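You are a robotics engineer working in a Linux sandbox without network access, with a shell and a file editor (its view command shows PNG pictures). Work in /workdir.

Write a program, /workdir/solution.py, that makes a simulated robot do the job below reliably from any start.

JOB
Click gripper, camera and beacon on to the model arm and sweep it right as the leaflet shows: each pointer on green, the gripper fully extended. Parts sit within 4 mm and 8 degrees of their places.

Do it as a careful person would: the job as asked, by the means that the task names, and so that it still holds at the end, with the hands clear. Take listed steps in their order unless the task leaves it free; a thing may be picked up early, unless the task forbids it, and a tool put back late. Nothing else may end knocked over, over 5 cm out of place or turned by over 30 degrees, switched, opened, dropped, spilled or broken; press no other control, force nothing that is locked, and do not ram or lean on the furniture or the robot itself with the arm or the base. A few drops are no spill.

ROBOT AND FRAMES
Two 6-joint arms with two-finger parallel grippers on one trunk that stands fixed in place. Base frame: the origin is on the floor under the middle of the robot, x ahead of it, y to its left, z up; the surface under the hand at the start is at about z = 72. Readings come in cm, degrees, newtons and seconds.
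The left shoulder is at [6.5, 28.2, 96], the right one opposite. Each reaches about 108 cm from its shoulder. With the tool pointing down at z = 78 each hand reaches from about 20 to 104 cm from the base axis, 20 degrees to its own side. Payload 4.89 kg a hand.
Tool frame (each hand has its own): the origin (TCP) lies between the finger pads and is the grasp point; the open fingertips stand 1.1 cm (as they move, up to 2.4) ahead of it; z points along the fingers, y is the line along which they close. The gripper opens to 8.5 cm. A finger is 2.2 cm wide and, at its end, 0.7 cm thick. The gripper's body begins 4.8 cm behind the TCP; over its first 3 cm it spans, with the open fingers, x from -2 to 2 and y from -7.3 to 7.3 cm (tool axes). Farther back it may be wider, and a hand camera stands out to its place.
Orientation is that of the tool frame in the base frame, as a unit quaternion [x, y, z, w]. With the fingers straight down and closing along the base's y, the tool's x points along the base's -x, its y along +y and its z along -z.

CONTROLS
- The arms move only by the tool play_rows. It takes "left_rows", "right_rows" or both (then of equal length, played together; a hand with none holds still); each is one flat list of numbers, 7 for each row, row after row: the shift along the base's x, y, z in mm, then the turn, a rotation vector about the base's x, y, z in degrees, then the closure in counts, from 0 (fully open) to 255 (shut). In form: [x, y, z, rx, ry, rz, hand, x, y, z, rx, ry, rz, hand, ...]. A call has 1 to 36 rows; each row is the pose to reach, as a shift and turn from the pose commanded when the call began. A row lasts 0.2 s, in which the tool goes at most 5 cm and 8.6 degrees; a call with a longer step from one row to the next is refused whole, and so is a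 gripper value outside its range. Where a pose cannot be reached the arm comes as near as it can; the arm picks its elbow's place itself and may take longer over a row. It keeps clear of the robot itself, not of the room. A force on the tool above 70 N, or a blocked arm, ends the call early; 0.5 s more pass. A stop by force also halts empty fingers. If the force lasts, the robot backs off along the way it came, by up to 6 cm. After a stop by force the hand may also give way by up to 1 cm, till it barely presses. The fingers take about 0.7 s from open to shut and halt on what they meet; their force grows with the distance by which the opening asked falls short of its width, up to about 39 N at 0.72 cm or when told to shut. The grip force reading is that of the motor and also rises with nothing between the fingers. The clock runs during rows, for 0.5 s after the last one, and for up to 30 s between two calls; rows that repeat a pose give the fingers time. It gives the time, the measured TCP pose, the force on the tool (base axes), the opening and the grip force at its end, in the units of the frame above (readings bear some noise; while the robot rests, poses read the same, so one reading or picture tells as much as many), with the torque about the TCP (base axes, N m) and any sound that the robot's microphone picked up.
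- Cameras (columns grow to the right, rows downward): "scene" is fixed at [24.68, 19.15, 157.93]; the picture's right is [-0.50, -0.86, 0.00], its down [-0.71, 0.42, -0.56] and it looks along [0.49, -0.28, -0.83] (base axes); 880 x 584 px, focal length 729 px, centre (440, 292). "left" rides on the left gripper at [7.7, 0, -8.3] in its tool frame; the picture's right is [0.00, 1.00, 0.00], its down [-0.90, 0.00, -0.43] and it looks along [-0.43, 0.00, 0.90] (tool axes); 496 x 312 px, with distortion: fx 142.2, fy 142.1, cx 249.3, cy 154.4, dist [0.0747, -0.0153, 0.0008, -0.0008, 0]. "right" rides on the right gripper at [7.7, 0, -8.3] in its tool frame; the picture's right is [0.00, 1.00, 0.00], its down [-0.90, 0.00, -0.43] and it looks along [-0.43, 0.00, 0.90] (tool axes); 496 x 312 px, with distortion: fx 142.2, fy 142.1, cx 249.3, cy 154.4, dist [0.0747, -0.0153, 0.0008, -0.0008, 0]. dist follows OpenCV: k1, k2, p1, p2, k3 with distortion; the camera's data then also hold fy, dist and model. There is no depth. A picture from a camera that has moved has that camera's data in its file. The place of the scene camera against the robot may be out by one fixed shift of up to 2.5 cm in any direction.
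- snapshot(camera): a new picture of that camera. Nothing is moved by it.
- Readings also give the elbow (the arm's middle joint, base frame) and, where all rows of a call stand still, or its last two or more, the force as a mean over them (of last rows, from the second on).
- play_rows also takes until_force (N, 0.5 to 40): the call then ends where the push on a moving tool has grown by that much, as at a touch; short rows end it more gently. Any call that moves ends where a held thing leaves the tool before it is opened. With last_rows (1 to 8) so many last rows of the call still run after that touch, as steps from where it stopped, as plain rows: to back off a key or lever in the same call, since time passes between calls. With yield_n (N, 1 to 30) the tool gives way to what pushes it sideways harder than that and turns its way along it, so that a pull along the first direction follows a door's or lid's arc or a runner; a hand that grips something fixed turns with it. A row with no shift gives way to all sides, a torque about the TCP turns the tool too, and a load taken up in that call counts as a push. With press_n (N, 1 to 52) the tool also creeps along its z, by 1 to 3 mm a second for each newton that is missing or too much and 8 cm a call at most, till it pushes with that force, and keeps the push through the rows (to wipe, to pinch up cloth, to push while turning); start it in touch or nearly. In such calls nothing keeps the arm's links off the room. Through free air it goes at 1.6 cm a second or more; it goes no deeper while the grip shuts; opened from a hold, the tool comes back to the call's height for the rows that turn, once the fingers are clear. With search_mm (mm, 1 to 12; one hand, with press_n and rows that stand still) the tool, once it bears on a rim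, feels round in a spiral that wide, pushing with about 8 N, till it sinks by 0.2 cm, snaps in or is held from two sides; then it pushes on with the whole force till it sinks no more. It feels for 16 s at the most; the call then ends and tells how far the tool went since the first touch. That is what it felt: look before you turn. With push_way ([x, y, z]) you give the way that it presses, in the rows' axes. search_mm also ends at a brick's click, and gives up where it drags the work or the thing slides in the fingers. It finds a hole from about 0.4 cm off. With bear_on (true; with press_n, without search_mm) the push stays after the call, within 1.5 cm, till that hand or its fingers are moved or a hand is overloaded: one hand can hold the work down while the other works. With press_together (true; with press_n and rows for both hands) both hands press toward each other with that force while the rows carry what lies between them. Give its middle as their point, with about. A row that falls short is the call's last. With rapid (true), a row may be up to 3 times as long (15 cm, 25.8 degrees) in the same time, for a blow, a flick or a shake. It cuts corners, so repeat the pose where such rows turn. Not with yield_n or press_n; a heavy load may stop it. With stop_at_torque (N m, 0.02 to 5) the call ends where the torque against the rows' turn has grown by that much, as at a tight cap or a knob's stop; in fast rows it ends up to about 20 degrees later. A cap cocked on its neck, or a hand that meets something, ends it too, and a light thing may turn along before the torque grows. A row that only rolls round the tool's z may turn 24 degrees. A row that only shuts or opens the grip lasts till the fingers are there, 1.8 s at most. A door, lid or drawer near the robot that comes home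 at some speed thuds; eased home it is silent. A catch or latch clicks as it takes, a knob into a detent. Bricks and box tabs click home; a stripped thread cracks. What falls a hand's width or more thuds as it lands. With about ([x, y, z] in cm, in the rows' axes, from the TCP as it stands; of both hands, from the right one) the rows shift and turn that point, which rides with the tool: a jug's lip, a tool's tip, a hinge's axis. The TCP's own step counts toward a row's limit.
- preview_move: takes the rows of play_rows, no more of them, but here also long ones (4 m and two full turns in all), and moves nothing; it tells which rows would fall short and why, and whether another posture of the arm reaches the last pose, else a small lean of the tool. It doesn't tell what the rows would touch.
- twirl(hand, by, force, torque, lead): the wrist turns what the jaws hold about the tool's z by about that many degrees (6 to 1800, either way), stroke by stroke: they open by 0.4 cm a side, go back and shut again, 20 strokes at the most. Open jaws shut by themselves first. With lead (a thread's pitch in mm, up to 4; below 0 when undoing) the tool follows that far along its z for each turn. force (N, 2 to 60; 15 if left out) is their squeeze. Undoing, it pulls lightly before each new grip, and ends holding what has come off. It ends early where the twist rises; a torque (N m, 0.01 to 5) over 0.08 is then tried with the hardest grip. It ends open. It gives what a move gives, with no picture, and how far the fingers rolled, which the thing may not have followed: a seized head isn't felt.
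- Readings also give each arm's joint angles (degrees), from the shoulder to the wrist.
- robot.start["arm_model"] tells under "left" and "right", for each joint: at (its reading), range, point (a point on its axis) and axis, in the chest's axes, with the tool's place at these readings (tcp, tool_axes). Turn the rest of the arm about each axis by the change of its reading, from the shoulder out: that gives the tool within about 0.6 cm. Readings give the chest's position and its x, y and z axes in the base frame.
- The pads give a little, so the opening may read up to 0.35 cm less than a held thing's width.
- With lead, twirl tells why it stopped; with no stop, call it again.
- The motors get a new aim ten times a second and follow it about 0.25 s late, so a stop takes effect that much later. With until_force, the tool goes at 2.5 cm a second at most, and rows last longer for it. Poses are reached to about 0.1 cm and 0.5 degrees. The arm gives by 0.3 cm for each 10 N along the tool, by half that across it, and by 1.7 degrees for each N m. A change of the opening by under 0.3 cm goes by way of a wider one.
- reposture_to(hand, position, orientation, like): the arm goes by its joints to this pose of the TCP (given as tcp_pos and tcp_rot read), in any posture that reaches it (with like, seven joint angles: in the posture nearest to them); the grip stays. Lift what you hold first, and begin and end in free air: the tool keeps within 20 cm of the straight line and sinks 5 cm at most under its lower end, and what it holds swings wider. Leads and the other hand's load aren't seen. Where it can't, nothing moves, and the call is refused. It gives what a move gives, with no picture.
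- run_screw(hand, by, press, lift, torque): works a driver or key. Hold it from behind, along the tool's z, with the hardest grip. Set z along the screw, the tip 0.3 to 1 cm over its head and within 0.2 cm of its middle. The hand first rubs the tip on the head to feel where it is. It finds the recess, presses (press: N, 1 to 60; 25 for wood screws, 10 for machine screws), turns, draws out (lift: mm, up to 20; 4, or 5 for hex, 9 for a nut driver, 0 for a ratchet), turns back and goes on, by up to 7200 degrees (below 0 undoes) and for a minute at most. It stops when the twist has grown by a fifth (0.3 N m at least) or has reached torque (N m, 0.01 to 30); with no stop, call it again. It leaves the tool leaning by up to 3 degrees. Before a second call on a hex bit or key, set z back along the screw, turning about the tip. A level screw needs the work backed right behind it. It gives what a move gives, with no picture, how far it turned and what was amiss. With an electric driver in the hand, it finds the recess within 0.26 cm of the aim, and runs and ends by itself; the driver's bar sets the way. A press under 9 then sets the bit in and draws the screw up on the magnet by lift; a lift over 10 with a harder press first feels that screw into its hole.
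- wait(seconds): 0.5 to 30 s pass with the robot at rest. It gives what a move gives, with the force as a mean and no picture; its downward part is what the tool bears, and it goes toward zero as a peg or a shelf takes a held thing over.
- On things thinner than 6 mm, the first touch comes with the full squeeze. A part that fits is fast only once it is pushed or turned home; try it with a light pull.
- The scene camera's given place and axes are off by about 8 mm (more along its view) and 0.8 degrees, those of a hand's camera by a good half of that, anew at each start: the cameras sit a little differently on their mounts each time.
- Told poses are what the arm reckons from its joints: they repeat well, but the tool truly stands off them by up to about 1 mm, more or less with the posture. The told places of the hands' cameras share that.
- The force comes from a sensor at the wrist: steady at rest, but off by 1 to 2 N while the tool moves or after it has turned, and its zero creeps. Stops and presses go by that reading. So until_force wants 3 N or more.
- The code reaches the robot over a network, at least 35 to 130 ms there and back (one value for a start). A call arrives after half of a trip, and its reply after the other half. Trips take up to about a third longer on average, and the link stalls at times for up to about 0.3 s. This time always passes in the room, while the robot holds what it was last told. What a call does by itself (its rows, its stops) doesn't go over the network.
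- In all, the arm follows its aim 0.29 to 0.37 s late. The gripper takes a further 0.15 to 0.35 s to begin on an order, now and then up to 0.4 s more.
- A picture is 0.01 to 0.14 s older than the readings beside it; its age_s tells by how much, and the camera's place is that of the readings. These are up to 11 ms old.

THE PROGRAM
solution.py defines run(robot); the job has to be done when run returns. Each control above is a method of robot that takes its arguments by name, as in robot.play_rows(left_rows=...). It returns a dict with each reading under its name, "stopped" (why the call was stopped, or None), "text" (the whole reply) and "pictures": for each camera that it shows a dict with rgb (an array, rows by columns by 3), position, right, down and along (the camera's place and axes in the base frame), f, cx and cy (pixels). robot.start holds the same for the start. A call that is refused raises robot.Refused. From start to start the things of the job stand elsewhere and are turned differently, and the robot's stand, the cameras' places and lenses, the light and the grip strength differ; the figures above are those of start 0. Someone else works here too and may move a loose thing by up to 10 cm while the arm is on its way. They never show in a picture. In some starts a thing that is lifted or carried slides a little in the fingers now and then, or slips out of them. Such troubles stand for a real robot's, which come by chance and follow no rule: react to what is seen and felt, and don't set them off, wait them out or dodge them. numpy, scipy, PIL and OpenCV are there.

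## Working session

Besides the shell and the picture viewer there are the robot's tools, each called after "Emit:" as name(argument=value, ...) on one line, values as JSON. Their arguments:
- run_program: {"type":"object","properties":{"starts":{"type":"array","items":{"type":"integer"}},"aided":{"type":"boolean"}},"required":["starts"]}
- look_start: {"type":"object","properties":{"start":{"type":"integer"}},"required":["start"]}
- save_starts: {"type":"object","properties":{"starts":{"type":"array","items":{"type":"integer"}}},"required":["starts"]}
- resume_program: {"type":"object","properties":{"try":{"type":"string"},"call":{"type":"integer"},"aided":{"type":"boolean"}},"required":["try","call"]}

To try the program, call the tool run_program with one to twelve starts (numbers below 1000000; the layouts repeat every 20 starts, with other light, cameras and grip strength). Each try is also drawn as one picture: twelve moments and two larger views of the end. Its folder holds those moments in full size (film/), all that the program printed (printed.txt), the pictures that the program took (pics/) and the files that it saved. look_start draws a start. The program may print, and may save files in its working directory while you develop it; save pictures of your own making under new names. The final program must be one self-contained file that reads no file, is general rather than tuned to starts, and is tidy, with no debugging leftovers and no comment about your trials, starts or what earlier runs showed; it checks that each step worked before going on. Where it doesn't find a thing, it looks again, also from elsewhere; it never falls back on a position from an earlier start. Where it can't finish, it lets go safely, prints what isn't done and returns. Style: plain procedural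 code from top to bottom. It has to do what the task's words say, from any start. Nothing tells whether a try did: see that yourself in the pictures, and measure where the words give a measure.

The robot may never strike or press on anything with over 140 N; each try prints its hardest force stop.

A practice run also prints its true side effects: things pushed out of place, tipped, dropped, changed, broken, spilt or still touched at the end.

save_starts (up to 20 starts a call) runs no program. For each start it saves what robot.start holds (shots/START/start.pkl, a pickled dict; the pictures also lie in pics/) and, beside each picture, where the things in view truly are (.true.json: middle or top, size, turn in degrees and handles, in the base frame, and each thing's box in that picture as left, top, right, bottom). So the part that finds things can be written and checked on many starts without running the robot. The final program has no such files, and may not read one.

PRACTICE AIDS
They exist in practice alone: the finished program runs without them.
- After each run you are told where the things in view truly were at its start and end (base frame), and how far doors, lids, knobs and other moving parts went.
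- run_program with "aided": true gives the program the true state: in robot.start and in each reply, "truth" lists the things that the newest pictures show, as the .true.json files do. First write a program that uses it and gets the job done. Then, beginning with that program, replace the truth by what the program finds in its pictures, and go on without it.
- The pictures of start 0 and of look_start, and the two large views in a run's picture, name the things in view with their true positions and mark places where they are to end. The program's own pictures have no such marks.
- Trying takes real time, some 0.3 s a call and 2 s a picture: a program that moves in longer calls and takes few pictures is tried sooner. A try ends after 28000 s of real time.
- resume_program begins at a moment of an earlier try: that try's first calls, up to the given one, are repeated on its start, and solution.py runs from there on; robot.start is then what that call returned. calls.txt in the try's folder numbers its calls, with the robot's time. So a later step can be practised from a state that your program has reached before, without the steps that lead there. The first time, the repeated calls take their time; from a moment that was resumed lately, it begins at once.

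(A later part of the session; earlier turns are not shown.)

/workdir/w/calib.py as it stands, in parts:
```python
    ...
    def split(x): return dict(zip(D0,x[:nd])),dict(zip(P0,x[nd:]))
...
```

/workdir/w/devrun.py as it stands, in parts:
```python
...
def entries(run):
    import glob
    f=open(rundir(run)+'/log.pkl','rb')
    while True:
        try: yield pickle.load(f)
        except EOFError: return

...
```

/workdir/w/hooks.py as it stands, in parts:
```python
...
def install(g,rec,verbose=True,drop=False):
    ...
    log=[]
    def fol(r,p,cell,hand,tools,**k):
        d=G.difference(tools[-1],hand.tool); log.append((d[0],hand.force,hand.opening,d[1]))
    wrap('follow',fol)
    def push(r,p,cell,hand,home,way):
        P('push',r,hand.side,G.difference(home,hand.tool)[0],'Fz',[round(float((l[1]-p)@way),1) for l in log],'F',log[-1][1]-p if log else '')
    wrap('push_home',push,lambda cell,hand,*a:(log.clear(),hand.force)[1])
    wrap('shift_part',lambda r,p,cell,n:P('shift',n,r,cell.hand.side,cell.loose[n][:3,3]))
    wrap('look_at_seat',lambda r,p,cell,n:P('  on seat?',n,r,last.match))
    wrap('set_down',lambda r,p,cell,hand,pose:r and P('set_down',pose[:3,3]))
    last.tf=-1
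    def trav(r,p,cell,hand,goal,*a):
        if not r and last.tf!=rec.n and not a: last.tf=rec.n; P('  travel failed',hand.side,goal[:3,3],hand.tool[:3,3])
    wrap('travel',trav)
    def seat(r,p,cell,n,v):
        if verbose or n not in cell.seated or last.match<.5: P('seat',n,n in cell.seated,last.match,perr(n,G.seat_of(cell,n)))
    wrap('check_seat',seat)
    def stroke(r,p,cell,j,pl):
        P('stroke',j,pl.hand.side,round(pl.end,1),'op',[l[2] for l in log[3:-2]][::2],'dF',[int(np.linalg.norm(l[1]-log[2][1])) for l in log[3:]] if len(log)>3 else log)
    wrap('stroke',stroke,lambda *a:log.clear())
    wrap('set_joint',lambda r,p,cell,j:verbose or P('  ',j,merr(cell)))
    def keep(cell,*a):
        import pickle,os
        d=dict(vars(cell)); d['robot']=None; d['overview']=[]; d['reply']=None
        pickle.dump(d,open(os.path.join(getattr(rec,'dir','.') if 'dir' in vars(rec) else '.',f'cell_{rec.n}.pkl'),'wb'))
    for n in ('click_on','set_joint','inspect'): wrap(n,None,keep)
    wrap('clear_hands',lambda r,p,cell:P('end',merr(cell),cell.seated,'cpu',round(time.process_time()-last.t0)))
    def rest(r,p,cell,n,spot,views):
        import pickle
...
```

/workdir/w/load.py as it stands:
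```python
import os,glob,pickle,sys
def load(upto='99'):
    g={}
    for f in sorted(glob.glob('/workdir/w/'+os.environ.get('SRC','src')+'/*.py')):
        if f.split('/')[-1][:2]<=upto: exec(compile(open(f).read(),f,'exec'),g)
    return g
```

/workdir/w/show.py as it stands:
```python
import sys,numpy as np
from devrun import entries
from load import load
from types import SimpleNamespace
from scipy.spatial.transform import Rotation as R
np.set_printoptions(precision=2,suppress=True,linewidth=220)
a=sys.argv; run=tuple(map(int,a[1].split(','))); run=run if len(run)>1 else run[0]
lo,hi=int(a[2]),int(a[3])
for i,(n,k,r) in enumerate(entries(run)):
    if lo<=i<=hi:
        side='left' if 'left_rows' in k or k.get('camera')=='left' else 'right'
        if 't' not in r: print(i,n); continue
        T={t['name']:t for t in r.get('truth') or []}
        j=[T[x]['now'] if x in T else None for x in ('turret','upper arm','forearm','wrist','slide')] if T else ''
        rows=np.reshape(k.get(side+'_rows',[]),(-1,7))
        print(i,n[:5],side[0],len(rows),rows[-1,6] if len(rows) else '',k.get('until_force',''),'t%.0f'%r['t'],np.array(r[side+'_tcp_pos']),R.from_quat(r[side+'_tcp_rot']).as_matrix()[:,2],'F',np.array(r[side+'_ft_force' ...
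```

```bash
cd /workdir/w; sed -i "s/wrap('set_joint',lambda r,p,cell,j:verbose/wrap('set_joint',lambda r,p,cell,j,*a:verbose/; s/wrap('look_at_seat'/wrap('look_at_seat'/" hooks.py; python show.py 18,15 227 235 | cut -c1-230; python show.py 18,15 246 253| cut -c1-230; echo; python show.py 18,7 303 313| cut -c1-230;  python show.py 18,7 326 333| cut -c1-230; echo;  python show.py 18,2 283 293| cut -c1-230
```

```text
227 snapshot
228 play_ r 12 135.0 6 t568 [67.58 -1.92 93.16] [ 0.    0.48 -0.88] F [-0.1 -0.1 -0.3] M [ 0.01 -0.03  0.  ] 3.95 0.0   [-0.1, -89.9, 43.6, 89.9, -0.0]
229 play_ r 4 253.0  t570 [67.59 -1.91 93.15] [ 0.    0.48 -0.88] F [-0.4 -0.8  0.3] M [0.04 0.2  0.14] 2.39 26.9   [-0.2, -89.9, 43.6, 89.9, -0.0]
230 play_ r 9 253.0  t572 [67.56 -0.69 93.96] [-0.    0.23 -0.97] F [-0.4 -4.  -4.2] M [ 0.06 -0.18 -0.12] 2.39 26.9   [-0.1, -89.9, 43.5, 76.9, 0.02]
231 play_ r 9 253.0  t575 [67.54  0.85 94.46] [-0.   -0.04 -1.  ] F [ 1.1 -5.4 -4.3] M [ 0.04 -0.09  0.04] 2.39 26.6   [0.0, -89.9, 43.2, 62.5, 0.08]
232 play_ r 9 253.0  t578 [67.57  2.4  94.59] [-0.   -0.29 -0.96] F [ 0.8 -3.3 -2.7] M [ 0.11 -0.04  0.  ] 2.39 26.2   [-0.1, -90.0, 42.3, 50.5, 0.2]
233 snapshot
234 play_ r 4 135.0  t580 [67.5   2.45 94.61] [ 0.   -0.29 -0.96] F [ 1.  -0.9 -0.9] M [ 0.08  0.19 -0.02] 3.95 0.1   [0.0, -90.0, 42.3, 50.4, 0.2]
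235 play_ r 8 135.0  t582 [67.51  3.9  99.4 ] [ 0.   -0.29 -0.96] F [ 0.9 -1.1 -1. ] M [0.11 0.15 0.01] 3.95 0.1   [0.0, -90.0, 42.3, 50.4, 0.2]
246 play_ r 15 135.0  t622 [67.56  0.77 99.14] [-0.    0.05 -1.  ] F [ 0.5 -0.9 -0.1] M [0.14 0.1  0.03] 4.03 0.1   [0.0, -90.0, 42.3, 50.4, 0.2]
247 snapshot
248 play_ r 11 135.0 6 t625 [67.5   1.11 94.18] [-0.    0.04 -1.  ] F [-0.5 -0.1  0.2] M [-0.01 -0.06  0.01] 4.03 0.1   [0.0, -90.0, 42.3, 50.4, 0.2]
249 play_ r 4 253.0  t627 [67.53  1.11 94.17] [ 0.    0.04 -1.  ] F [ 2.3 -0.1  0. ] M [0.01 0.1  0.06] 2.39 27.2   [0.0, -90.0, 42.3, 50.4, 0.21]
250 play_ r 5 253.0  t629 [67.53  1.23 94.48] [-0.   -0.03 -1.  ] F [ 0.1  0.  -3.6] M [-0.04 -0.22 -0.01] 2.39 26.9   [0.0, -90.0, 42.3, 50.3, 0.44]
251 snapshot
252 play_ r 4 135.0  t631 [67.53  1.22 94.58] [-0.   -0.03 -1.  ] F [-0.1 -0.3 -0.5] M [0.03 0.   0.01] 4.03 0.2   [-0.0, -90.0, 42.3, 50.3, 0.45]
253 play_ r 8 135.0  t633 [67.61  1.34 99.52] [-0.   -0.03 -1.  ] F [ 0.1 -0.3 -0.6] M [0.03 0.   0.  ] 4.03 0.0   [-0.0, -90.0, 42.3, 50.3, 0.45]

303 snapshot
304 play_ r 12 135.0 6 t744 [ 66.7  -34.1   95.48] [ 0.04  0.87 -0.48] F [ 0.   0.  -0.1] M [ 0.03  0.01 -0.02] 4.0 0.0   [-2.6, 13.8, 43.2, 49.2, 0.11]
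305 play_ r 4 253.0  t746 [ 66.7  -34.12  95.48] [ 0.04  0.87 -0.48] F [0.3 0.2 0.2] M [-0.07 -0.06 -0.25] 2.41 21.6   [-2.8, 13.8, 43.3, 49.2, 0.11]
306 play_ r 8 253.0  t748 [ 66.9  -35.16  94.87] [ 0.03  0.88 -0.47] F [1.1 4.2 0.3] M [-0.13  0.09 -0.04] 2.41 21.1   [-1.9, 15.1, 43.3, 49.2, 0.89]
307 play_ r 8 253.0  t750 [ 67.09 -36.24  94.29] [ 0.01  0.89 -0.45] F [-0.5  4.   0.1] M [-0.02 -0.06 -0.09] 2.41 21.6   [-1.2, 16.2, 43.4, 49.1, 1.78]
308 play_ r 8 253.0  t753 [ 67.31 -37.32  93.66] [ 0.    0.9  -0.44] F [-0.2  4.1  0.4] M [-0.11 -0.09  0.  ] 2.41 22.1   [-0.4, 17.2, 43.5, 48.9, 2.7]
309 snapshot
310 play_ r 3 253.0  t754 [ 67.35 -37.53  93.58] [ 0.    0.9  -0.44] F [-0.1  4.2  0.5] M [-0.12 -0.09  0.04] 2.41 22.2   [-0.3, 17.3, 43.5, 48.8, 2.9]
311 snapshot
312 play_ r 4 134.0  t756 [ 67.39 -37.69  93.66] [ 0.    0.9  -0.44] F [0.  0.8 0.1] M [-0.07  0.01 -0.01] 4.09 0.0   [-0.3, 17.3, 43.6, 48.8, 2.91]
313 play_ r 8 134.0  t759 [ 67.36 -42.2   95.78] [ 0.    0.9  -0.44] F [0.1 0.4 0.2] M [-0.05  0.03  0.01] 4.09 0.0   [-0.3, 17.3, 43.6, 48.8, 2.91]
326 play_ r 24 135.0  t806 [ 67.41 -39.48  99.04] [ 0.    0.56 -0.83] F [-0.1 -0.4 -1.1] M [ 0.13  0.01 -0.01] 4.03 0.0   [-0.3, 17.3, 43.6, 48.8, 2.91]
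327 snapshot
328 play_ r 12 135.0 6 t810 [ 67.28 -36.61  94.89] [ 0.    0.56 -0.83] F [ 0.7 -0.1  0.2] M [0.   0.08 0.07] 4.03 0.0   [-0.3, 17.3, 43.6, 48.8, 2.91]
329 play_ r 4 253.0  t812 [ 67.28 -36.62  94.88] [ 0.    0.56 -0.83] F [ 0.  -0.6  0.8] M [0.02 0.12 0.14] 2.41 21.8   [-0.5, 17.3, 43.6, 48.9, 2.9]
330 play_ r 4 253.0  t813 [ 67.37 -36.58  95.53] [-0.    0.49 -0.87] F [-1.  -2.  -2.7] M [0.01 0.12 0.17] 2.41 21.9   [-0.2, 17.3, 42.8, 45.6, 2.9]
331 snapshot
332 play_ r 4 134.0  t815 [ 67.37 -36.6   95.64] [-0.    0.49 -0.87] F [-0.2 -0.1 -0.6] M [ 0.04 -0.03 -0.02] 4.09 0.1   [-0.2, 17.3, 42.7, 45.6, 2.89]
333 play_ r 8 134.0  t818 [ 67.35 -39.05 100.  ] [-0.    0.49 -0.87] F [ 0.4 -0.1 -0.4] M [0.04 0.05 0.02] 4.09 0.0   [-0.2, 17.3, 42.7, 45.6, 2.89]

283 play_ r 12 137.0 6 t683 [76.42  1.52 83.16] [ 0.83 -0.31 -0.48] F [0.2 0.1 0.1] M [-0.02  0.01 -0.03] 3.88 0.0   [0.0, -89.9, 43.1, 49.1, 0.22]
284 play_ r 4 253.0  t685 [76.41  1.53 83.12] [ 0.82 -0.31 -0.48] F [-1.2  0.   0.4] M [ 0.    0.21 -0.02] 2.24 21.0   [-0.1, -89.9, 43.0, 49.1, 0.21]
285 play_ r 10 253.0  t688 [76.48  1.16 84.51] [ 0.82 -0.15 -0.55] F [  0.7   3.7 -10.2] M [-0.37 -0.03  0.04] 2.28 20.9   [-1.6, -74.8, 43.0, 49.1, 0.21]
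286 play_ r 10 253.0  t690 [76.5   0.25 85.91] [ 0.82  0.03 -0.57] F [ 1.9  5.7 -9.2] M [-0.38  0.09 -0.01] 2.28 21.2   [-2.3, -56.7, 43.0, 49.1, 0.21]
287 play_ r 10 253.0  t693 [76.5  -1.02 87.02] [ 0.82  0.21 -0.53] F [-0.8  8.1 -6.7] M [-0.5   0.07 -0.31] 2.24 21.1   [-3.2, -38.1, 43.0, 49.1, 0.21]
288 play_ r 10 253.0  t695 [76.46 -2.56 87.63] [ 0.82  0.36 -0.44] F [-0.3  9.5 -5.2] M [-0.57  0.12 -0.47] 2.24 20.6   [-4.0, -20.0, 43.0, 49.2, 0.2]
289 play_ r 10 253.0  t698 [76.34 -4.23 87.75] [ 0.82  0.48 -0.31] F [-5.1  9.5 -4.6] M [-0.62  0.05 -0.45] 2.28 21.0   [-4.6, -1.9, 43.1, 49.2, 0.2]
290 play_ r 9 253.0  t700 [76.26 -5.65 87.42] [ 0.82  0.55 -0.16] F [-8.1 10.5 -3.6] M [-0.61  0.04 -0.52] 2.31 20.8   [-4.5, 14.2, 43.1, 49.3, 0.2]
291 snapshot
292 play_ r 4 137.0  t704 [76.25 -5.65 87.44] [ 0.82  0.54 -0.16] F [0.3 6.2 1.5] M [-0.27  0.26 -0.7 ] 3.93 0.0   [-4.5, 14.3, 43.1, 49.3, None]
293 play_ r 8 137.0  t706 [72.38 -8.53 88.21] [ 0.82  0.55 -0.17] F [0.7 6.1 1.5] M [-0.27  0.28 -0.65] 3.93 0.1   [-4.5, 14.3, 43.1, 49.3, None]
```

```bash
cd /workdir/w; cat > part.py <<'E'
import sys,numpy as np
from devrun import entries
run=tuple(map(int,sys.argv[1].split(','))); name={'g':'model gripper','c':'model camera','b':'beacon'}[sys.argv[2]]; last=None
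for i,(n,k,r) in enumerate(entries(run)):
    t={t['name']:t for t in r.get('truth') or []}.get(name)
    if t and int(sys.argv[3])<=i<=int(sys.argv[4]):
        s=(t['centre'],t['yaw'],t['tilt'])
        if s!=last: print(i,n,*s)
        last=s
E
python part.py 18,17 c 70 170; python show.py 18,17 85 90 | cut -c1-170;  python show.py 18,17 135 143 | cut -c1-170; python part.py 18,19 c 0 110
```

```text
70 play_rows [74.6, 3.7, 73.9] 99.0 0
74 play_rows [74.6, 3.7, 73.9] 96.0 0
75 play_rows [74.6, 3.7, 77.5] 96.0 0
76 play_rows [73.6, 3.6, 73.0] -169.0 90
89 play_rows [73.6, 3.6, 73.1] -169.0 90
90 play_rows [79.0, -0.1, 73.0] -83.0 90
96 play_rows [84.8, -2.1, 73.0] -83.0 90
141 play_rows [86.0, -3.4, 73.0] -116.0 90
85 play_ l 25 141.0  t212 [72.8  8.6 77.9] [ 0.13 -0.81 -0.58] F [-1.9 -2.5  1. ] M [ 0.3  -0.08  0.18] 3.84 0.1   [-45.0, -90.0, -0.0, 90.0, -0.0]
86 snapshot
87 play_ l 12 141.0 6 t215 [73.51  4.54 74.97] [ 0.13 -0.8  -0.58] F [ 0.1  0.1 -0.3] M [-0.07  0.03  0.  ] 3.84 0.1   [-45.0, -90.0, -0.0, 90.0, -0.0]
88 snapshot
89 play_ l 4 253.0  t217 [73.51  4.55 74.96] [ 0.13 -0.8  -0.58] F [-0.2  0.6  0.3] M [-0.03  0.    0.02] 2.21 32.2   [-45.0, -90.0, -0.0, 90.0, -0.0]
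90 play_ l 9 253.0  t219 [73.44  4.57 78.43] [ 0.13 -0.8  -0.58] F [ 0.1  0.  -0.9] M [-0.11 -0.01 -0.01] 0.0 26.0   [-45.0, -90.0, -0.0, 90.0, -0.0]
135 play_ r 4 93.0  t353 [71.74 -3.89 88.16] [ 0.71 -0.43 -0.56] F [-1.9  3.2  2.9] M [-0.2   0.18 -0.33] 5.44 0.1   [-45.0, -90.0, -0.0, 90.0, -0.0]
136 play_ r 26 93.0  t362 [ 65.34  -4.4  114.93] [ 0.7  -0.45 -0.56] F [-1.6  2.9  2.7] M [-0.21  0.16 -0.33] 5.44 0.0   [-45.0, -90.0, -0.0, 90.0, -0.0]
137 play_ r 26 93.0  t368 [ 69.17 -10.48 133.8 ] [ 0.74 -0.48 -0.47] F [-2.1  4.   3. ] M [-0.2   0.19 -0.41] 5.44 0.0   [None, None, None, None, None]
138 play_ r 26 93.0  t374 [79.28  2.32 78.66] [ 0.69 -0.53 -0.49] F [-2.7  2.8  4.4] M [ 0.02  0.2  -0.26] 5.41 0.0   [-45.0, -90.0, -0.0, 90.0, -0.0]
139 play_ r 3 93.0  t375 [79.35  1.93 77.  ] [ 0.69 -0.52 -0.5 ] F [-2.3  3.4  4.2] M [-0.04  0.17 -0.35] 5.41 0.0   [-45.0, -90.0, -0.0, 90.0, -0.0]
140 play_ r 12 93.0 6 t378 [82.78 -0.72 74.52] [ 0.69 -0.52 -0.5 ] F [0.2 0.1 0. ] M [-0.04  0.04 -0.03] 5.41 0.0   [-45.0, -90.0, -0.0, 90.0, -0.0]
141 play_ r 4 253.0  t381 [82.78 -0.72 74.52] [ 0.69 -0.52 -0.5 ] F [ 0.7 -0.2 -0.6] M [-0.07  0.03 -0.05] 0.0 25.8   [-45.0, -90.0, -0.0, 90.0, -0.0]
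142 play_ r 4 146.0  t383 [82.78 -0.72 74.52] [ 0.69 -0.52 -0.5 ] F [ 0.3 -0.1 -0.1] M [-0.02  0.04 -0.03] 3.6 0.0   [-45.0, -90.0, -0.0, 90.0, -0.0]
143 play_ r 8 146.0  t385 [79.34  1.92 77.01] [ 0.69 -0.52 -0.5 ] F [ 0.3 -0.6 -0.3] M [0.02 0.   0.02] 3.6 0.0   [-45.0, -90.0, -0.0, 90.0, -0.0]
0 start [77.8, -4.8, 73.9] 165.0 0
84 play_rows [71.9, -8.7, 73.9] 166.0 0
110 play_rows [72.0, -8.7, 73.9] 165.0 0
```

```bash
cd /workdir/w; ls; wc -l src/*; cat src/00_head.py src/10_frames.py src/20_things.py
```

```text
D.pkl
__pycache__
a.png
all0.png
all1.png
all2.png
all3.png
b.png
build.py
c.png
c17.pkl
c19.pkl
calib.py
calib2.py
calib3.py
camgr.py
cases.pkl
cases_drop_20.pkl
cases_drop_35.pkl
cases_one_100.pkl
cases_one_109.pkl
cases_one_160.pkl
cases_one_181.pkl
cases_plain_0.pkl
cases_plain_10.pkl
cases_plain_20.pkl
cases_plain_30.pkl
dbg1.py
dbg2.py
dbg3.py
dbg4.py
dev.py
devrun.py
dry.py
ed.py
geo.py
hard.pkl
holds.py
hooks.py
kin.py
leaf0.png
load.py
model0.png
mont.py
o.png
o1.txt
o2.txt
ov.py
p1.txt
p2.txt
part.py
plan_test.py
replay.py
rest.py
rp.py
rt.py
show.py
slips.py
src
src_017
src_018
t.py
tr.py
truth.txt
   20 src/00_head.py
  116 src/10_frames.py
  108 src/20_things.py
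  105 src/30_pictures.py
  112 src/40_arms.py
  117 src/50_moves.py
  265 src/60_finding.py
  150 src/70_looking.py
  200 src/80_plans.py
  338 src/90_steps.py
 1531 total
"""Clicks three parts on to a model arm and sets its joints as its leaflet shows.

Everything is found with the hand cameras: colours give a rough place, and outlines fitted to the
edges in close pictures give the exact one. Lengths are in cm, angles in degrees, frames 4 x 4.
"""
from functools import lru_cache
from itertools import combinations, product
from types import SimpleNamespace

import cv2
import numpy as np
from numpy.linalg import inv, norm
from scipy.spatial import ConvexHull
from scipy.spatial.transform import Rotation


class Stuck(Exception):
    """A step cannot be carried out."""


# ---------------------------------------------------------------- frames and solids

X, Y, Z = np.eye(3)


def frame(shift=(0, 0, 0), turn=(0, 0, 0)):
    """A 4 x 4 frame from a shift and a rotation vector."""
    out = np.eye(4)
    out[:3, :3] = cv2.Rodrigues(np.radians(np.array(turn, float)))[0]
    out[:3, 3] = shift
    return out


def spin(axis, angle):
    return frame(turn=np.asarray(axis) * angle)


def carry(pose, points):
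    return np.asarray(points) @ pose[:3, :3].T + pose[:3, 3]


def unit(vector):
    return vector / np.maximum(norm(vector, axis=-1, keepdims=True), 1e-9)


def dot(a, b):
    return (a * b).sum(-1)


def difference(start, end):
    """The shift and the rotation vector that lead from one frame to another."""
    turn = Rotation.from_matrix(end[:3, :3] @ start[:3, :3].T)
    return end[:3, 3] - start[:3, 3], turn.as_rotvec(degrees=True)


def straight(start, end, step=1.0):
    """Frames along the line between two frames, about a step apart."""
    shift, turn = difference(start, end)
    count = int(max(norm(shift) / step, norm(turn) / (3 * step))) + 1
    return [frame(start[:3, 3] + shift * k / count, turn * k / count) @ frame(-start[:3, 3]) @ start
            for k in range(1, count + 1)]


def solid(colour, points):
    """A convex body, kept both as its corners and as its bounding planes."""
    points = np.array(points, float)
    planes = np.unique(ConvexHull(points).equations.round(6), axis=0)
    centre = points.mean(0)
    return SimpleNamespace(colour=colour, points=points, planes=planes, centre=centre,
                           radius=norm(points - centre, axis=1).max())


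def span(extent):
    return extent if isinstance(extent, tuple) else (-extent / 2, extent / 2)


def block(colour, x, y, z, bevel=0.0):
    """A box; each extent is a (from, to) pair or a width about zero."""
    corners = np.array(list(product(span(x), span(y), span(z))), float)
    inward = bevel * np.sign(corners.mean(0) - corners)
    return solid(colour, np.unique(np.vstack([corners + inward * (1 - axis) for axis in np.eye(3)]), axis=0))


def ring(width, level, centre=(0, 0)):
    angle = np.arange(24) * np.pi / 12
    return np.c_[centre[0] + width * 0.503 * np.cos(angle),
                 centre[1] + width * 0.503 * np.sin(angle), np.full(24, level)]


def post(colour, width, z, centre=(0, 0)):
    """A cylinder along z."""
    return solid(colour, np.vstack([ring(width, level, centre) for level in span(z)]))


def disc(colour, width, x, centre=(0, 0)):
    """A cylinder along x."""
    return solid(colour, post(colour, width, x, centre).points[:, [2, 0, 1]])


def rod(colour, width, y):
    """A cylinder along y."""
    return solid(colour, post(colour, width, y).points[:, [1, 2, 0]])


def dome(colour, width, z):
    """A cylinder along z with a round top."""
    rings = [ring(width * np.cos(a), z[1] - width / 2 * (1 - np.sin(a))) for a in np.radians([0, 20, 40, 60, 80])]
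    return solid(colour, np.vstack(rings + [ring(width, z[0])]))


def placed(pieces):
    """The solids of (frame, solids) pairs, each moved to its frame."""
    out = []
    for pose, solids in pieces:
        back = inv(pose)
        out += [SimpleNamespace(colour=s.colour, points=carry(pose, s.points), planes=s.planes @ back,
                                centre=carry(pose, s.centre), radius=s.radius) for s in solids]
    return out


def first_hit(solids, rays):
    """For each ray from the origin the index of the first solid that it meets, or -1, and how squarely it does."""
    rays = unit(rays)
    depth, index, square = np.full(len(rays), np.inf), np.full(len(rays), -1), np.ones(len(rays))
    for k, body in enumerate(solids):
        near = np.flatnonzero(body.centre @ body.centre - (rays @ body.centre) ** 2 < body.radius ** 2)
        if len(near):
            slope = rays[near] @ body.planes[:, :3].T + 1e-12
            reach = -body.planes[:, 3] / slope
            face = np.arange(len(near)), np.where(slope < 0, reach, -np.inf).argmax(1)
            enter = reach[face]
            hit = (enter > 0) & (enter < np.where(slope > 0, reach, np.inf).min(1)) & (enter < depth[near])
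            depth[near[hit]], index[near[hit]], square[near[hit]] = enter[hit], k, -slope[face][hit]
    return index, square


# ---------------------------------------------------------------- the model arm, its parts and the robot's hand

def dial(width):
    return [disc("grey", width - 0.05, 1.56), disc("blue", width, (0.78, 1.69)), disc("blue", width, (-1.69, -0.78)),
            disc("white", width - 0.21, (-1.72, -1.69)), disc("red", 0.78, (-1.93, -1.69))]


def mirrored(body):
    return [body, solid(body.colour, body.points * [-1, -1, 1])]


UPPER_TUBE, FOREARM_TUBE = rod("grey", 2.3, (0, 9.5)), rod("grey", 2.13, (0, 8.5))
BARREL, COLLAR = post("grey", 2.1, (0, 3.77)), post("green", 2.38, (3.8, 4.82))
# The solids of base, turret, upper arm, forearm, wrist and slide, each in its link's frame.
LINKS = [
    [block("grey", (-8, 7), (-29.5, 7.5), (0, 1.2)), block("white", 10, (-28, -15.85), (1.2, 17.85)),
     disc("black", 5.75, (-5.2, -4), (-21.55, 9.43)), post("grey", 6.8, (1.2, 1.8)), post("blue", 4.69, (1.8, 6)),
     post("black", 2.33, (1.2, 2.2), (-4.8, 4.5)),
     *[post("black", 0.9, (1.2, 1.38), screw) for screw in product((-7.11, 6.12), (6.59, -28.64))]],
    [post("grey", 4.98, (6, 7.35)), *mirrored(block("blue", (0.77, 1.6), 2.2, (7.35, 10.5)))],
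    [*dial(4.27), UPPER_TUBE],
    [*dial(3.88), FOREARM_TUBE],
    [*dial(3.51), BARREL, block("black", 2.1, (1.95, 4.04), (1.71, 2.59)), block("black", 2.1, (0.8, 1.95), (1.71, 1.98))],
    [COLLAR, post("grey", 1.2, (0.7, 3.8)), block("grey", 0.9, 0.9, (4.8, 5.6))],
]
# Coloured spots by which the model is first found: colour, link, place.
LANDMARKS = [("blue", 0, (0, 0, 4)), ("black", 0, (-4.8, 4.5, 2)), ("black", 0, (-5.2, -21.55, 9.43)),
             ("blue", 2, (0, 0, 0)), ("blue", 3, (0, 0, 0)), ("blue", 4, (0, 0, 0)), ("green", 5, (0, 0, 4.4))]
# Joint k carries link k + 1. The model comes packed flat; on green, the joints stand at GOAL.
JOINTS = ["turret", "shoulder", "elbow", "wrist", "slide"]
# ASIDE is where turret and shoulder go to uncover the table under the packed arm.
PACKED = np.array([-45.0, 0.0, 0.0, 90.0, 0.0])
ASIDE = np.array([-14.0, 83.0, 0.0, 90.0, 0.0])
GOAL = np.array([0.0, 105.0, 45.0, 45.0, 3.0])
TOLERANCE = np.array([4.0, 4.0, 4.0, 4.0, 0.2])
# How far a joint is led in one row, and how far past its goal so that it surely gets there.
PACE = np.array([2.0, 2.0, 2.0, 2.0, 0.15])
OVERRUN = np.array([0.0, 1.0, 1.0, 2.0, 0.15])
LEAFLET_ORDER = ["turret", "elbow", "wrist", "shoulder", "slide"]

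# A part's frame lies in its foot. It is pinched between two heights (band) of faces so wide (face), with the pads
# set off sideways by one of its shifts and no lower than its floor; widths gives its width for each roll of the
# hand. It goes on to its seat by depth, and fits there again after each turn by symmetry.
PARTS = {
    "gripper": SimpleNamespace(
        solids=[block("black", 2.15, 2.15, (0, 1)), block("black", 2.15, 2.96, (1, 2.22), 0.14),
                *mirrored(block("white", 1, (0.9, 1.33), (2.12, 4.4), 0.07)),
                *mirrored(block("black", 0.82, (0.79, 0.9), (3.3, 4.3)))],
        colour="black", middle=1.4, band=(1.0, 2.22), floor=0.4, widths={0: 2.96, 90: 2.15, 180: 2.96, 270: 2.15},
        face=1.9, shifts=(0,), symmetry=180, link=5, seat=frame((0, 0, 4.8)), depth=0.8),
    "camera": SimpleNamespace(
        solids=[block("black", 1, 1, (0, 0.62)), block("yellow", 2.17, 1.95, (0.62, 2.8), 0.14),
                post("black", 1.46, (2.8, 3.78))],
        colour="yellow", middle=1.8, band=(0.62, 2.8), floor=0.4, widths={0: 1.95, 90: 2.17, 180: 1.95, 270: 2.17},
        face=1.9, shifts=(0, -0.25, 0.25, -0.45, 0.45, -0.7, 0.7), symmetry=180, link=4, seat=frame((0, 3, 2)), depth=0.6),
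    "beacon": SimpleNamespace(
        solids=[post("black", 1.25, (0, 1)), post("black", 2.33, (1, 1.6)), dome("orange", 2.13, (1.6, 3.85))],
        colour="orange", middle=2.6, band=(1.62, 2.8), floor=1.62, widths=dict.fromkeys(range(0, 360, 30), 2.13),
        face=0.3, shifts=(0,), symmetry=30, link=0, seat=frame((-4.8, 4.5, 1.2)), depth=1.0),
}
# The leaflet leans back from its lower edge, which lies along y.
LEAFLET_WIDTH, LEAFLET_TOP = 42.0, np.array([13.5, 0.0, 26.5])
# The hand's widest opening, how much wider than a thing it opens, and from how far it closes in on it.
FULLY_OPEN, SPARE, STANDOFF = 8.5, 1.6, 5.0
# Fingers that stay this high over a part's foot clear its seat and the block in which it may stand.
HIGH_FLOOR = 1.35


def link_frames(base, joints):
    turret = base @ spin(Z, joints[0])
    upper = turret @ frame((0, 0, 10.5), X * joints[1])
    fore = upper @ frame((0, 9.5, 0), X * joints[2])
    wrist = fore @ frame((0, 8.5, 0), X * (joints[3] - 90))
    return np.array([base, turret, upper, fore, wrist, wrist @ frame(Z * joints[4])])


def corners_of(name):
    return np.vstack([s.points for s in PARTS[name].solids])


def fingertip(opening):
    """How far the fingertips stand ahead of the TCP."""
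    return 1.1 + 0.93 * (np.sqrt(5.715 ** 2 - (opening / 2 - 0.5) ** 2) - 4.31)


@lru_cache(maxsize=None)
def hand_solids(opening):
    """Pads, fingers, palm and boxes of the hand in the tool frame."""
    tip, side = fingertip(opening), opening / 2
    linkage = [(side + 0.2, tip - 3.8), (side + 3.2, tip - 4.3), (7.3, -7.5), (6.5, -9.5), (0.7, -8)]
    return [*mirrored(block("black", 2.2, (side, side + 0.7), (tip - 3.75, tip))),
            *mirrored(block("hand", 1.5, (side + 0.7, side + 1.6), (tip - 3.9, tip - 0.6))),
            *mirrored(solid("hand", [(x, y, z) for x in (-1.95, 1.95) for y, z in linkage])),
            block("hand", 4, 7.4, (-8, -4.8)), block("hand", (-5.2, -3), 4, (-12.3, -8))]


@lru_cache(maxsize=None)
def hand_balls(opening):
    """The hand as rows of x, y, z and radius, with a margin on all but the fingers."""
    balls = [(0, 0, z, 4.8) for z in (-11, -15, -19)] + [(x, 0, -9.8, 3.4) for x in (4.5, 8.2)]
    for body, margin in zip(hand_solids(opening), (0, 0, 0, 0, 0.05, 0.05, 0.4, 0.6)):
        points = np.vstack([np.linspace(a, b, int(norm(b - a) / 0.6) + 2) for a, b in combinations(body.points, 2)])
        points = points[np.argsort(-norm(points - body.centre, axis=1))]
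        points = points[np.unique((points / (0.6 + 6 * min(margin, 0.15))).round(), axis=0, return_index=True)[1]]
        balls += [(*point, margin) for point in points]
    return np.array(balls)
```

```bash
cd /workdir/w; cat src/30_pictures.py src/40_arms.py
```

```text
# ---------------------------------------------------------------- pictures

# Colours as they look beside the table's white.
COLOURS = {"table": (1.0, 1.0, 1.0), "white": (0.9, 0.9, 0.88), "grey": (0.78, 0.77, 0.75),
           "black": (0.17, 0.17, 0.17), "blue": (0.26, 0.34, 0.45), "green": (0.16, 0.62, 0.24),
           "red": (0.72, 0.17, 0.17), "yellow": (0.75, 0.58, 0.14), "orange": (0.95, 0.44, 0.13)}
# From RGB to a damped brightness and two colour differences.
OPPONENT = np.array([[0.2, 0.3, 0.1], [0.7, -0.7, 0.0], [0.35, 0.35, -0.7]])
# The range of hue and the least saturation by which a colour is told.
HUES = {"orange": (8, 33, 0.6), "yellow": (35, 62, 0.55), "green": (95, 165, 0.4), "blue": (190, 240, 0.22)}
# Shares of an outline that match, from a thing that is barely made out to one that is found for certain.
ROUGH_MATCH, FAIR_MATCH, MATCH, GOOD_MATCH = 0.25, 0.33, 0.42, 0.55
# A map of the ground within the robot's reach.
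CELL = 0.4
MAP = np.stack(np.meshgrid(np.arange(30, 112, CELL), np.arange(-62, 62, CELL), 0.0, indexing="ij"), -1)[:, :, 0]


def camera_frame(picture):
    out = np.eye(4)
    out[:3, :3] = Rotation.from_matrix(np.array([picture[k] for k in ("right", "down", "along")]).T).as_matrix()
    out[:3, 3] = picture["position"]
    return out


def balanced(rgb):
    """The picture divided by the colour of the white table."""
    image = rgb.astype(np.float32)
    pixels = image[:image.shape[0] * 2 // 3:4, ::4].reshape(-1, 3)
    light = pixels.mean(1)
    pale = pixels[light > np.percentile(light, 50)]
    tint = np.ptp(pale, axis=1) / pale.mean(1)
    return image / np.median(pale[tint <= np.percentile(tint, 50)], axis=0)


def pixels_of(view, points):
    """Where points given in the camera's frame lie in its picture."""
    k1, k2, p1, p2, k3 = view.lens["dist"]
    depth = np.maximum(points[..., 2], 1e-3)
    x, y = points[..., 0] / depth, points[..., 1] / depth
    r = x * x + y * y
    grow = np.where(r < 4, 1 + r * (k1 + r * (k2 + r * k3)), 2)
    u = x * grow + 2 * p1 * x * y + p2 * (r + 2 * x * x)
    v = y * grow + 2 * p2 * x * y + p1 * (r + 2 * y * y)
    return np.stack([view.lens["cx"] + view.lens["f"] * u, view.lens["cy"] + view.lens["fy"] * v], -1)


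def read(image, pixels):
    """The image's values at a 2-D array of pixels; NaN outside it."""
    place = np.clip(pixels - 0.5, -9, 9999).astype(np.float32)
    return cv2.remap(image, place, None, cv2.INTER_LINEAR, borderValue=(np.nan,) * 4)


def outline(body, step):
    """Even samples of a solid's outline: the corners they lie between, and how far along."""
    flat = body.points[:, :2] / body.points[:, 2:]
    first = cv2.convexHull(flat.astype(np.float32), returnPoints=False)[:, 0]
    second = np.roll(first, -1)
    ends = np.r_[0, np.cumsum(norm(flat[second] - flat[first], axis=1))]
    count = int(np.clip(ends[-1] / step, 6, 90))
    along = np.interp((np.arange(count) + 0.5) * ends[-1] / count, ends, np.arange(len(ends)))
    side = along.astype(int)
    return first[side], second[side], along - side


def find_edges(view, solids, wanted, reach):
    """Looks across the visible outlines of the first so many solids for the edges in the picture."""
    pixel = 1 / view.lens["f"]
    found = [(k, *outline(s, 2 * pixel)) for k, s in enumerate(solids[:wanted]) if s.points[:, 2].min() > 2]
    if not found:
        return None
    owner = np.concatenate([np.full(len(a), k) for k, a, _, _ in found])
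    first = np.vstack([solids[k].points[a] for k, a, _, _ in found])
    second = np.vstack([solids[k].points[b] for k, _, b, _ in found])
    share = np.concatenate([t for _, _, _, t in found])[:, None]
    points = (first / first[:, 2:] * (1 - share) + second / second[:, 2:] * share)
    points /= (1 - share) / first[:, 2:] + share / second[:, 2:]
    rays = points / points[:, 2:]
    outward = unit(np.cross(second / second[:, 2:] - first / first[:, 2:], Z))
    hits, square = first_hit(solids, np.vstack([rays + outward * pixel * d for d in (-1.5, -0.4, 0.4, 1.5)]))
    hits, square = hits.reshape(4, -1), square.reshape(4, -1)
    shade = np.array([COLOURS.get(s.colour, (np.nan,) * 3) for s in solids] + [COLOURS["table"]]) @ OPPONENT.T
    step = shade[hits[2]] - shade[hits[1]]
    keep = (hits[1] == owner) & (norm(step, axis=1) > 0.24) & (square[0] > 0.3) & (square[1] > 0.15)
    keep &= (norm(shade[hits[0]] - shade[hits[1]], axis=1) < 0.15) & (norm(shade[hits[3]] - shade[hits[2]], axis=1) < 0.15)
    if not keep.any():
        return None
    points, rays, outward, step, owner = points[keep], rays[keep], outward[keep], step[keep], owner[keep]
    pixels = pixels_of(view, rays)
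    tangent = unit(pixels_of(view, rays + np.cross(Z, outward) * pixel) - pixels)
    normal = tangent[:, ::-1] * [1, -1]
    offsets = np.arange(-reach - 1.5, reach + 1.6, 0.5)
    across = pixels[:, None] + normal[:, None] * offsets[:, None]
    profile = sum(read(view.tones, across + tangent[:, None] * d) for d in (-0.7, 0.7)) / 2
    profile = np.einsum("ijk,ik->ij", profile, step / (step ** 2).sum(1)[:, None])
    rise = (profile[:, 4:] + profile[:, 3:-1] - profile[:, 1:-3] - profile[:, :-4]) / 2
    seen = np.isfinite(rise).all(1)
    rise, offsets = np.nan_to_num(rise), offsets[2:-2]
    best = np.argmax(rise[:, 1:-1] * np.exp(-0.5 * (offsets[1:-1] / (1.2 * reach)) ** 2), 1) + 1
    before, peak, after = (rise[np.arange(len(best)), best + d] for d in (-1, 0, 1))
    offset = offsets[best] + np.clip(0.25 * (after - before) / np.maximum(2 * peak - before - after, 1e-4), -0.5, 0.5)
    weight = np.clip((peak - 0.08) / 0.2, 0, 1) * (np.maximum(before, after) < peak * 1.05)
    return SimpleNamespace(points=points[seen], owner=owner[seen], normal=normal[seen], weight=weight[seen],
                           offset=offset[seen], pixels=(pixels + normal * offset[:, None])[seen])


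# ---------------------------------------------------------------- the robot's reach and clearance

def measure_arm(start, side):
    """The link lengths of one of the robot's arms."""
    model = start["arm_model"][side]
    foot, shoulder, _, elbow, knuckle, bent, flange = np.array(model["point"])
    across, link = np.array(model["axis"][1]), np.array(model["axis"][5])
    wrist = bent + link * dot(flange - bent, link)
    return SimpleNamespace(foot=foot + start["chest position"], upper=norm(np.cross(elbow - shoulder, across)),
                           fore=norm(np.cross(knuckle - elbow, across)), offset=dot(bent - foot, across),
                           link=norm(wrist - bent), hand=norm(model["tcp"] - wrist))


def posture(arm, tools):
    """The arm's heading, rise, bend, pitch, swing and roll (radians) for tool frames; NaN out of reach."""
    along = tools[..., :3, 2]
    wrist = tools[..., :3, 3] - arm.hand * along - arm.foot
    with np.errstate(invalid="ignore"):
        heading = np.arctan2(wrist[..., 1], wrist[..., 0]) - np.arcsin(arm.offset / norm(wrist[..., :2], axis=-1))
        ahead = np.cos(heading)[..., None] * X + np.sin(heading)[..., None] * Y
        side = np.cross(Z, ahead)
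        link = unit(np.cross(along, side))
        knuckle = wrist - arm.link * link - arm.offset * side
        bend = np.arccos((dot(knuckle, knuckle) - arm.upper ** 2 - arm.fore ** 2) / (2 * arm.upper * arm.fore))
        rise = (np.arctan2(knuckle[..., 2], dot(knuckle, ahead))
                + np.arctan2(arm.fore * np.sin(bend), arm.upper + arm.fore * np.cos(bend)))
        return np.stack([heading, rise, bend, np.arctan2(link[..., 2], dot(link, ahead)), np.arcsin(dot(along, side)),
                         np.arctan2(dot(tools[..., :3, 1], link), -dot(tools[..., :3, 0], link))], -1)


def skeleton(arm, angles):
    """The tool frames of postures, and points along the forearm and wrist."""
    heading, rise, bend, pitch, swing, roll = np.moveaxis(angles, -1, 0)[..., None]
    ahead = np.cos(heading) * X + np.sin(heading) * Y
    side = np.cross(Z, ahead)
    elbow = arm.foot + arm.upper * (np.cos(rise) * ahead + np.sin(rise) * Z)
    knuckle = elbow + arm.fore * (np.cos(rise - bend) * ahead + np.sin(rise - bend) * Z)
    link = np.cos(pitch) * ahead + np.sin(pitch) * Z
    bent = knuckle + arm.offset * side
    wrist = bent + arm.link * link
    along = np.cos(swing) * np.cross(side, link) + np.sin(swing) * side
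    closing = np.sin(roll) * link + np.cos(roll) * np.cross(link, along)
    tools = np.broadcast_to(np.eye(4), angles.shape[:-1] + (4, 4)).copy()
    tools[..., :3, :] = np.stack([np.cross(closing, along), closing, along, wrist + arm.hand * along], -1)
    bones = [np.linspace(elbow, knuckle, 7), np.linspace(knuckle, bent, 3), np.linspace(bent, wrist + 2 * link, 3)]
    return tools, np.moveaxis(np.concatenate(bones), 0, -2)


def strain(arm, tools):
    """How awkward tool frames are for the arm; infinite where it cannot hold them."""
    _, _, bend, pitch, swing, roll = np.moveaxis(np.degrees(posture(arm, tools)), -1, 0)
    loads = np.maximum([(34 - bend) / 19, (bend - 135) / 20, (abs(swing) - 35) / 30, (abs(roll) - 135) / 33,
                        (pitch - 45) / 40, (-pitch - 20) / 35], 0)
    return np.where((loads <= 1).all(0), (loads ** 2).sum(0), np.inf)


def least_gap(points, radii, solids):
    """The least distance, up to 4 cm, from each set of balls to the solids."""
    flat, radii = points.reshape(-1, 3), np.broadcast_to(radii, points.shape[:-1]).ravel()
    gaps, squares, limit = np.full(len(flat), 4.0), dot(flat, flat), radii + 4
    low, high = flat.min(0), flat.max(0)
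    for body in solids:
        if norm(body.centre - np.clip(body.centre, low, high)) < body.radius + limit.max():
            near = np.flatnonzero(squares - 2 * flat @ body.centre + body.centre @ body.centre < (body.radius + limit) ** 2)
            outside = (body.planes[:, :3] @ flat[near].T + body.planes[:, 3:]).max(0)
            gaps[near] = np.minimum(gaps[near], outside - radii[near])
    return gaps.reshape(points.shape[:-1]).min(-1)


def clearance(arm, tools, balls, solids):
    """The least distance from the solids to the arm and the balls that ride on the tool, for each tool frame."""
    tools = np.asarray(tools)
    points = balls[:, :3] @ tools[..., :3, :3].swapaxes(-1, -2) + tools[..., None, :3, 3]
    bones = skeleton(arm, posture(arm, tools))[1]
    if not np.isfinite(bones).all():
        return np.full(tools.shape[:-2], -np.inf)
    return np.minimum(least_gap(points, balls[:, 3], solids), least_gap(bones, 6.8, solids))


def model_solids(cell, without=()):
    """The solids of each link with the parts that sit on it."""
    links = [list(solids) for solids in LINKS]
    for name in cell.seated:
        links[PARTS[name].link] += placed([(PARTS[name].seat, PARTS[name].solids)])
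    return [[s for s in solids if not any(s is other for other in without)] for solids in links]


def seat_of(cell, name):
    return link_frames(cell.base, cell.joints)[PARTS[name].link] @ PARTS[name].seat


def loose_solids(cell, but=None):
    return placed([(pose, PARTS[name].solids) for name, pose in cell.loose.items() if name != but])


def standing_model(cell, without=()):
    return [] if cell.base is None else placed(zip(link_frames(cell.base, cell.joints), model_solids(cell, without)))


def room(cell):
    """The table, the leaflet, and the space far to either side of the model, of which nothing is known."""
    out = [block("table", (15, 150), 240, (cell.table - 20, cell.table))] + cell.leaflet
    if cell.base is not None:
        out += placed([(frame(cell.base[:3, 3]), [block("table", (-30, 80), y, (0, 120)) for y in ((76, 150), (-150, -76))])])
    return out


def obstacles(cell, but=None):
    """Everything that stands in the way, but for one loose part."""
    return room(cell) + loose_solids(cell, but) + standing_model(cell)
```

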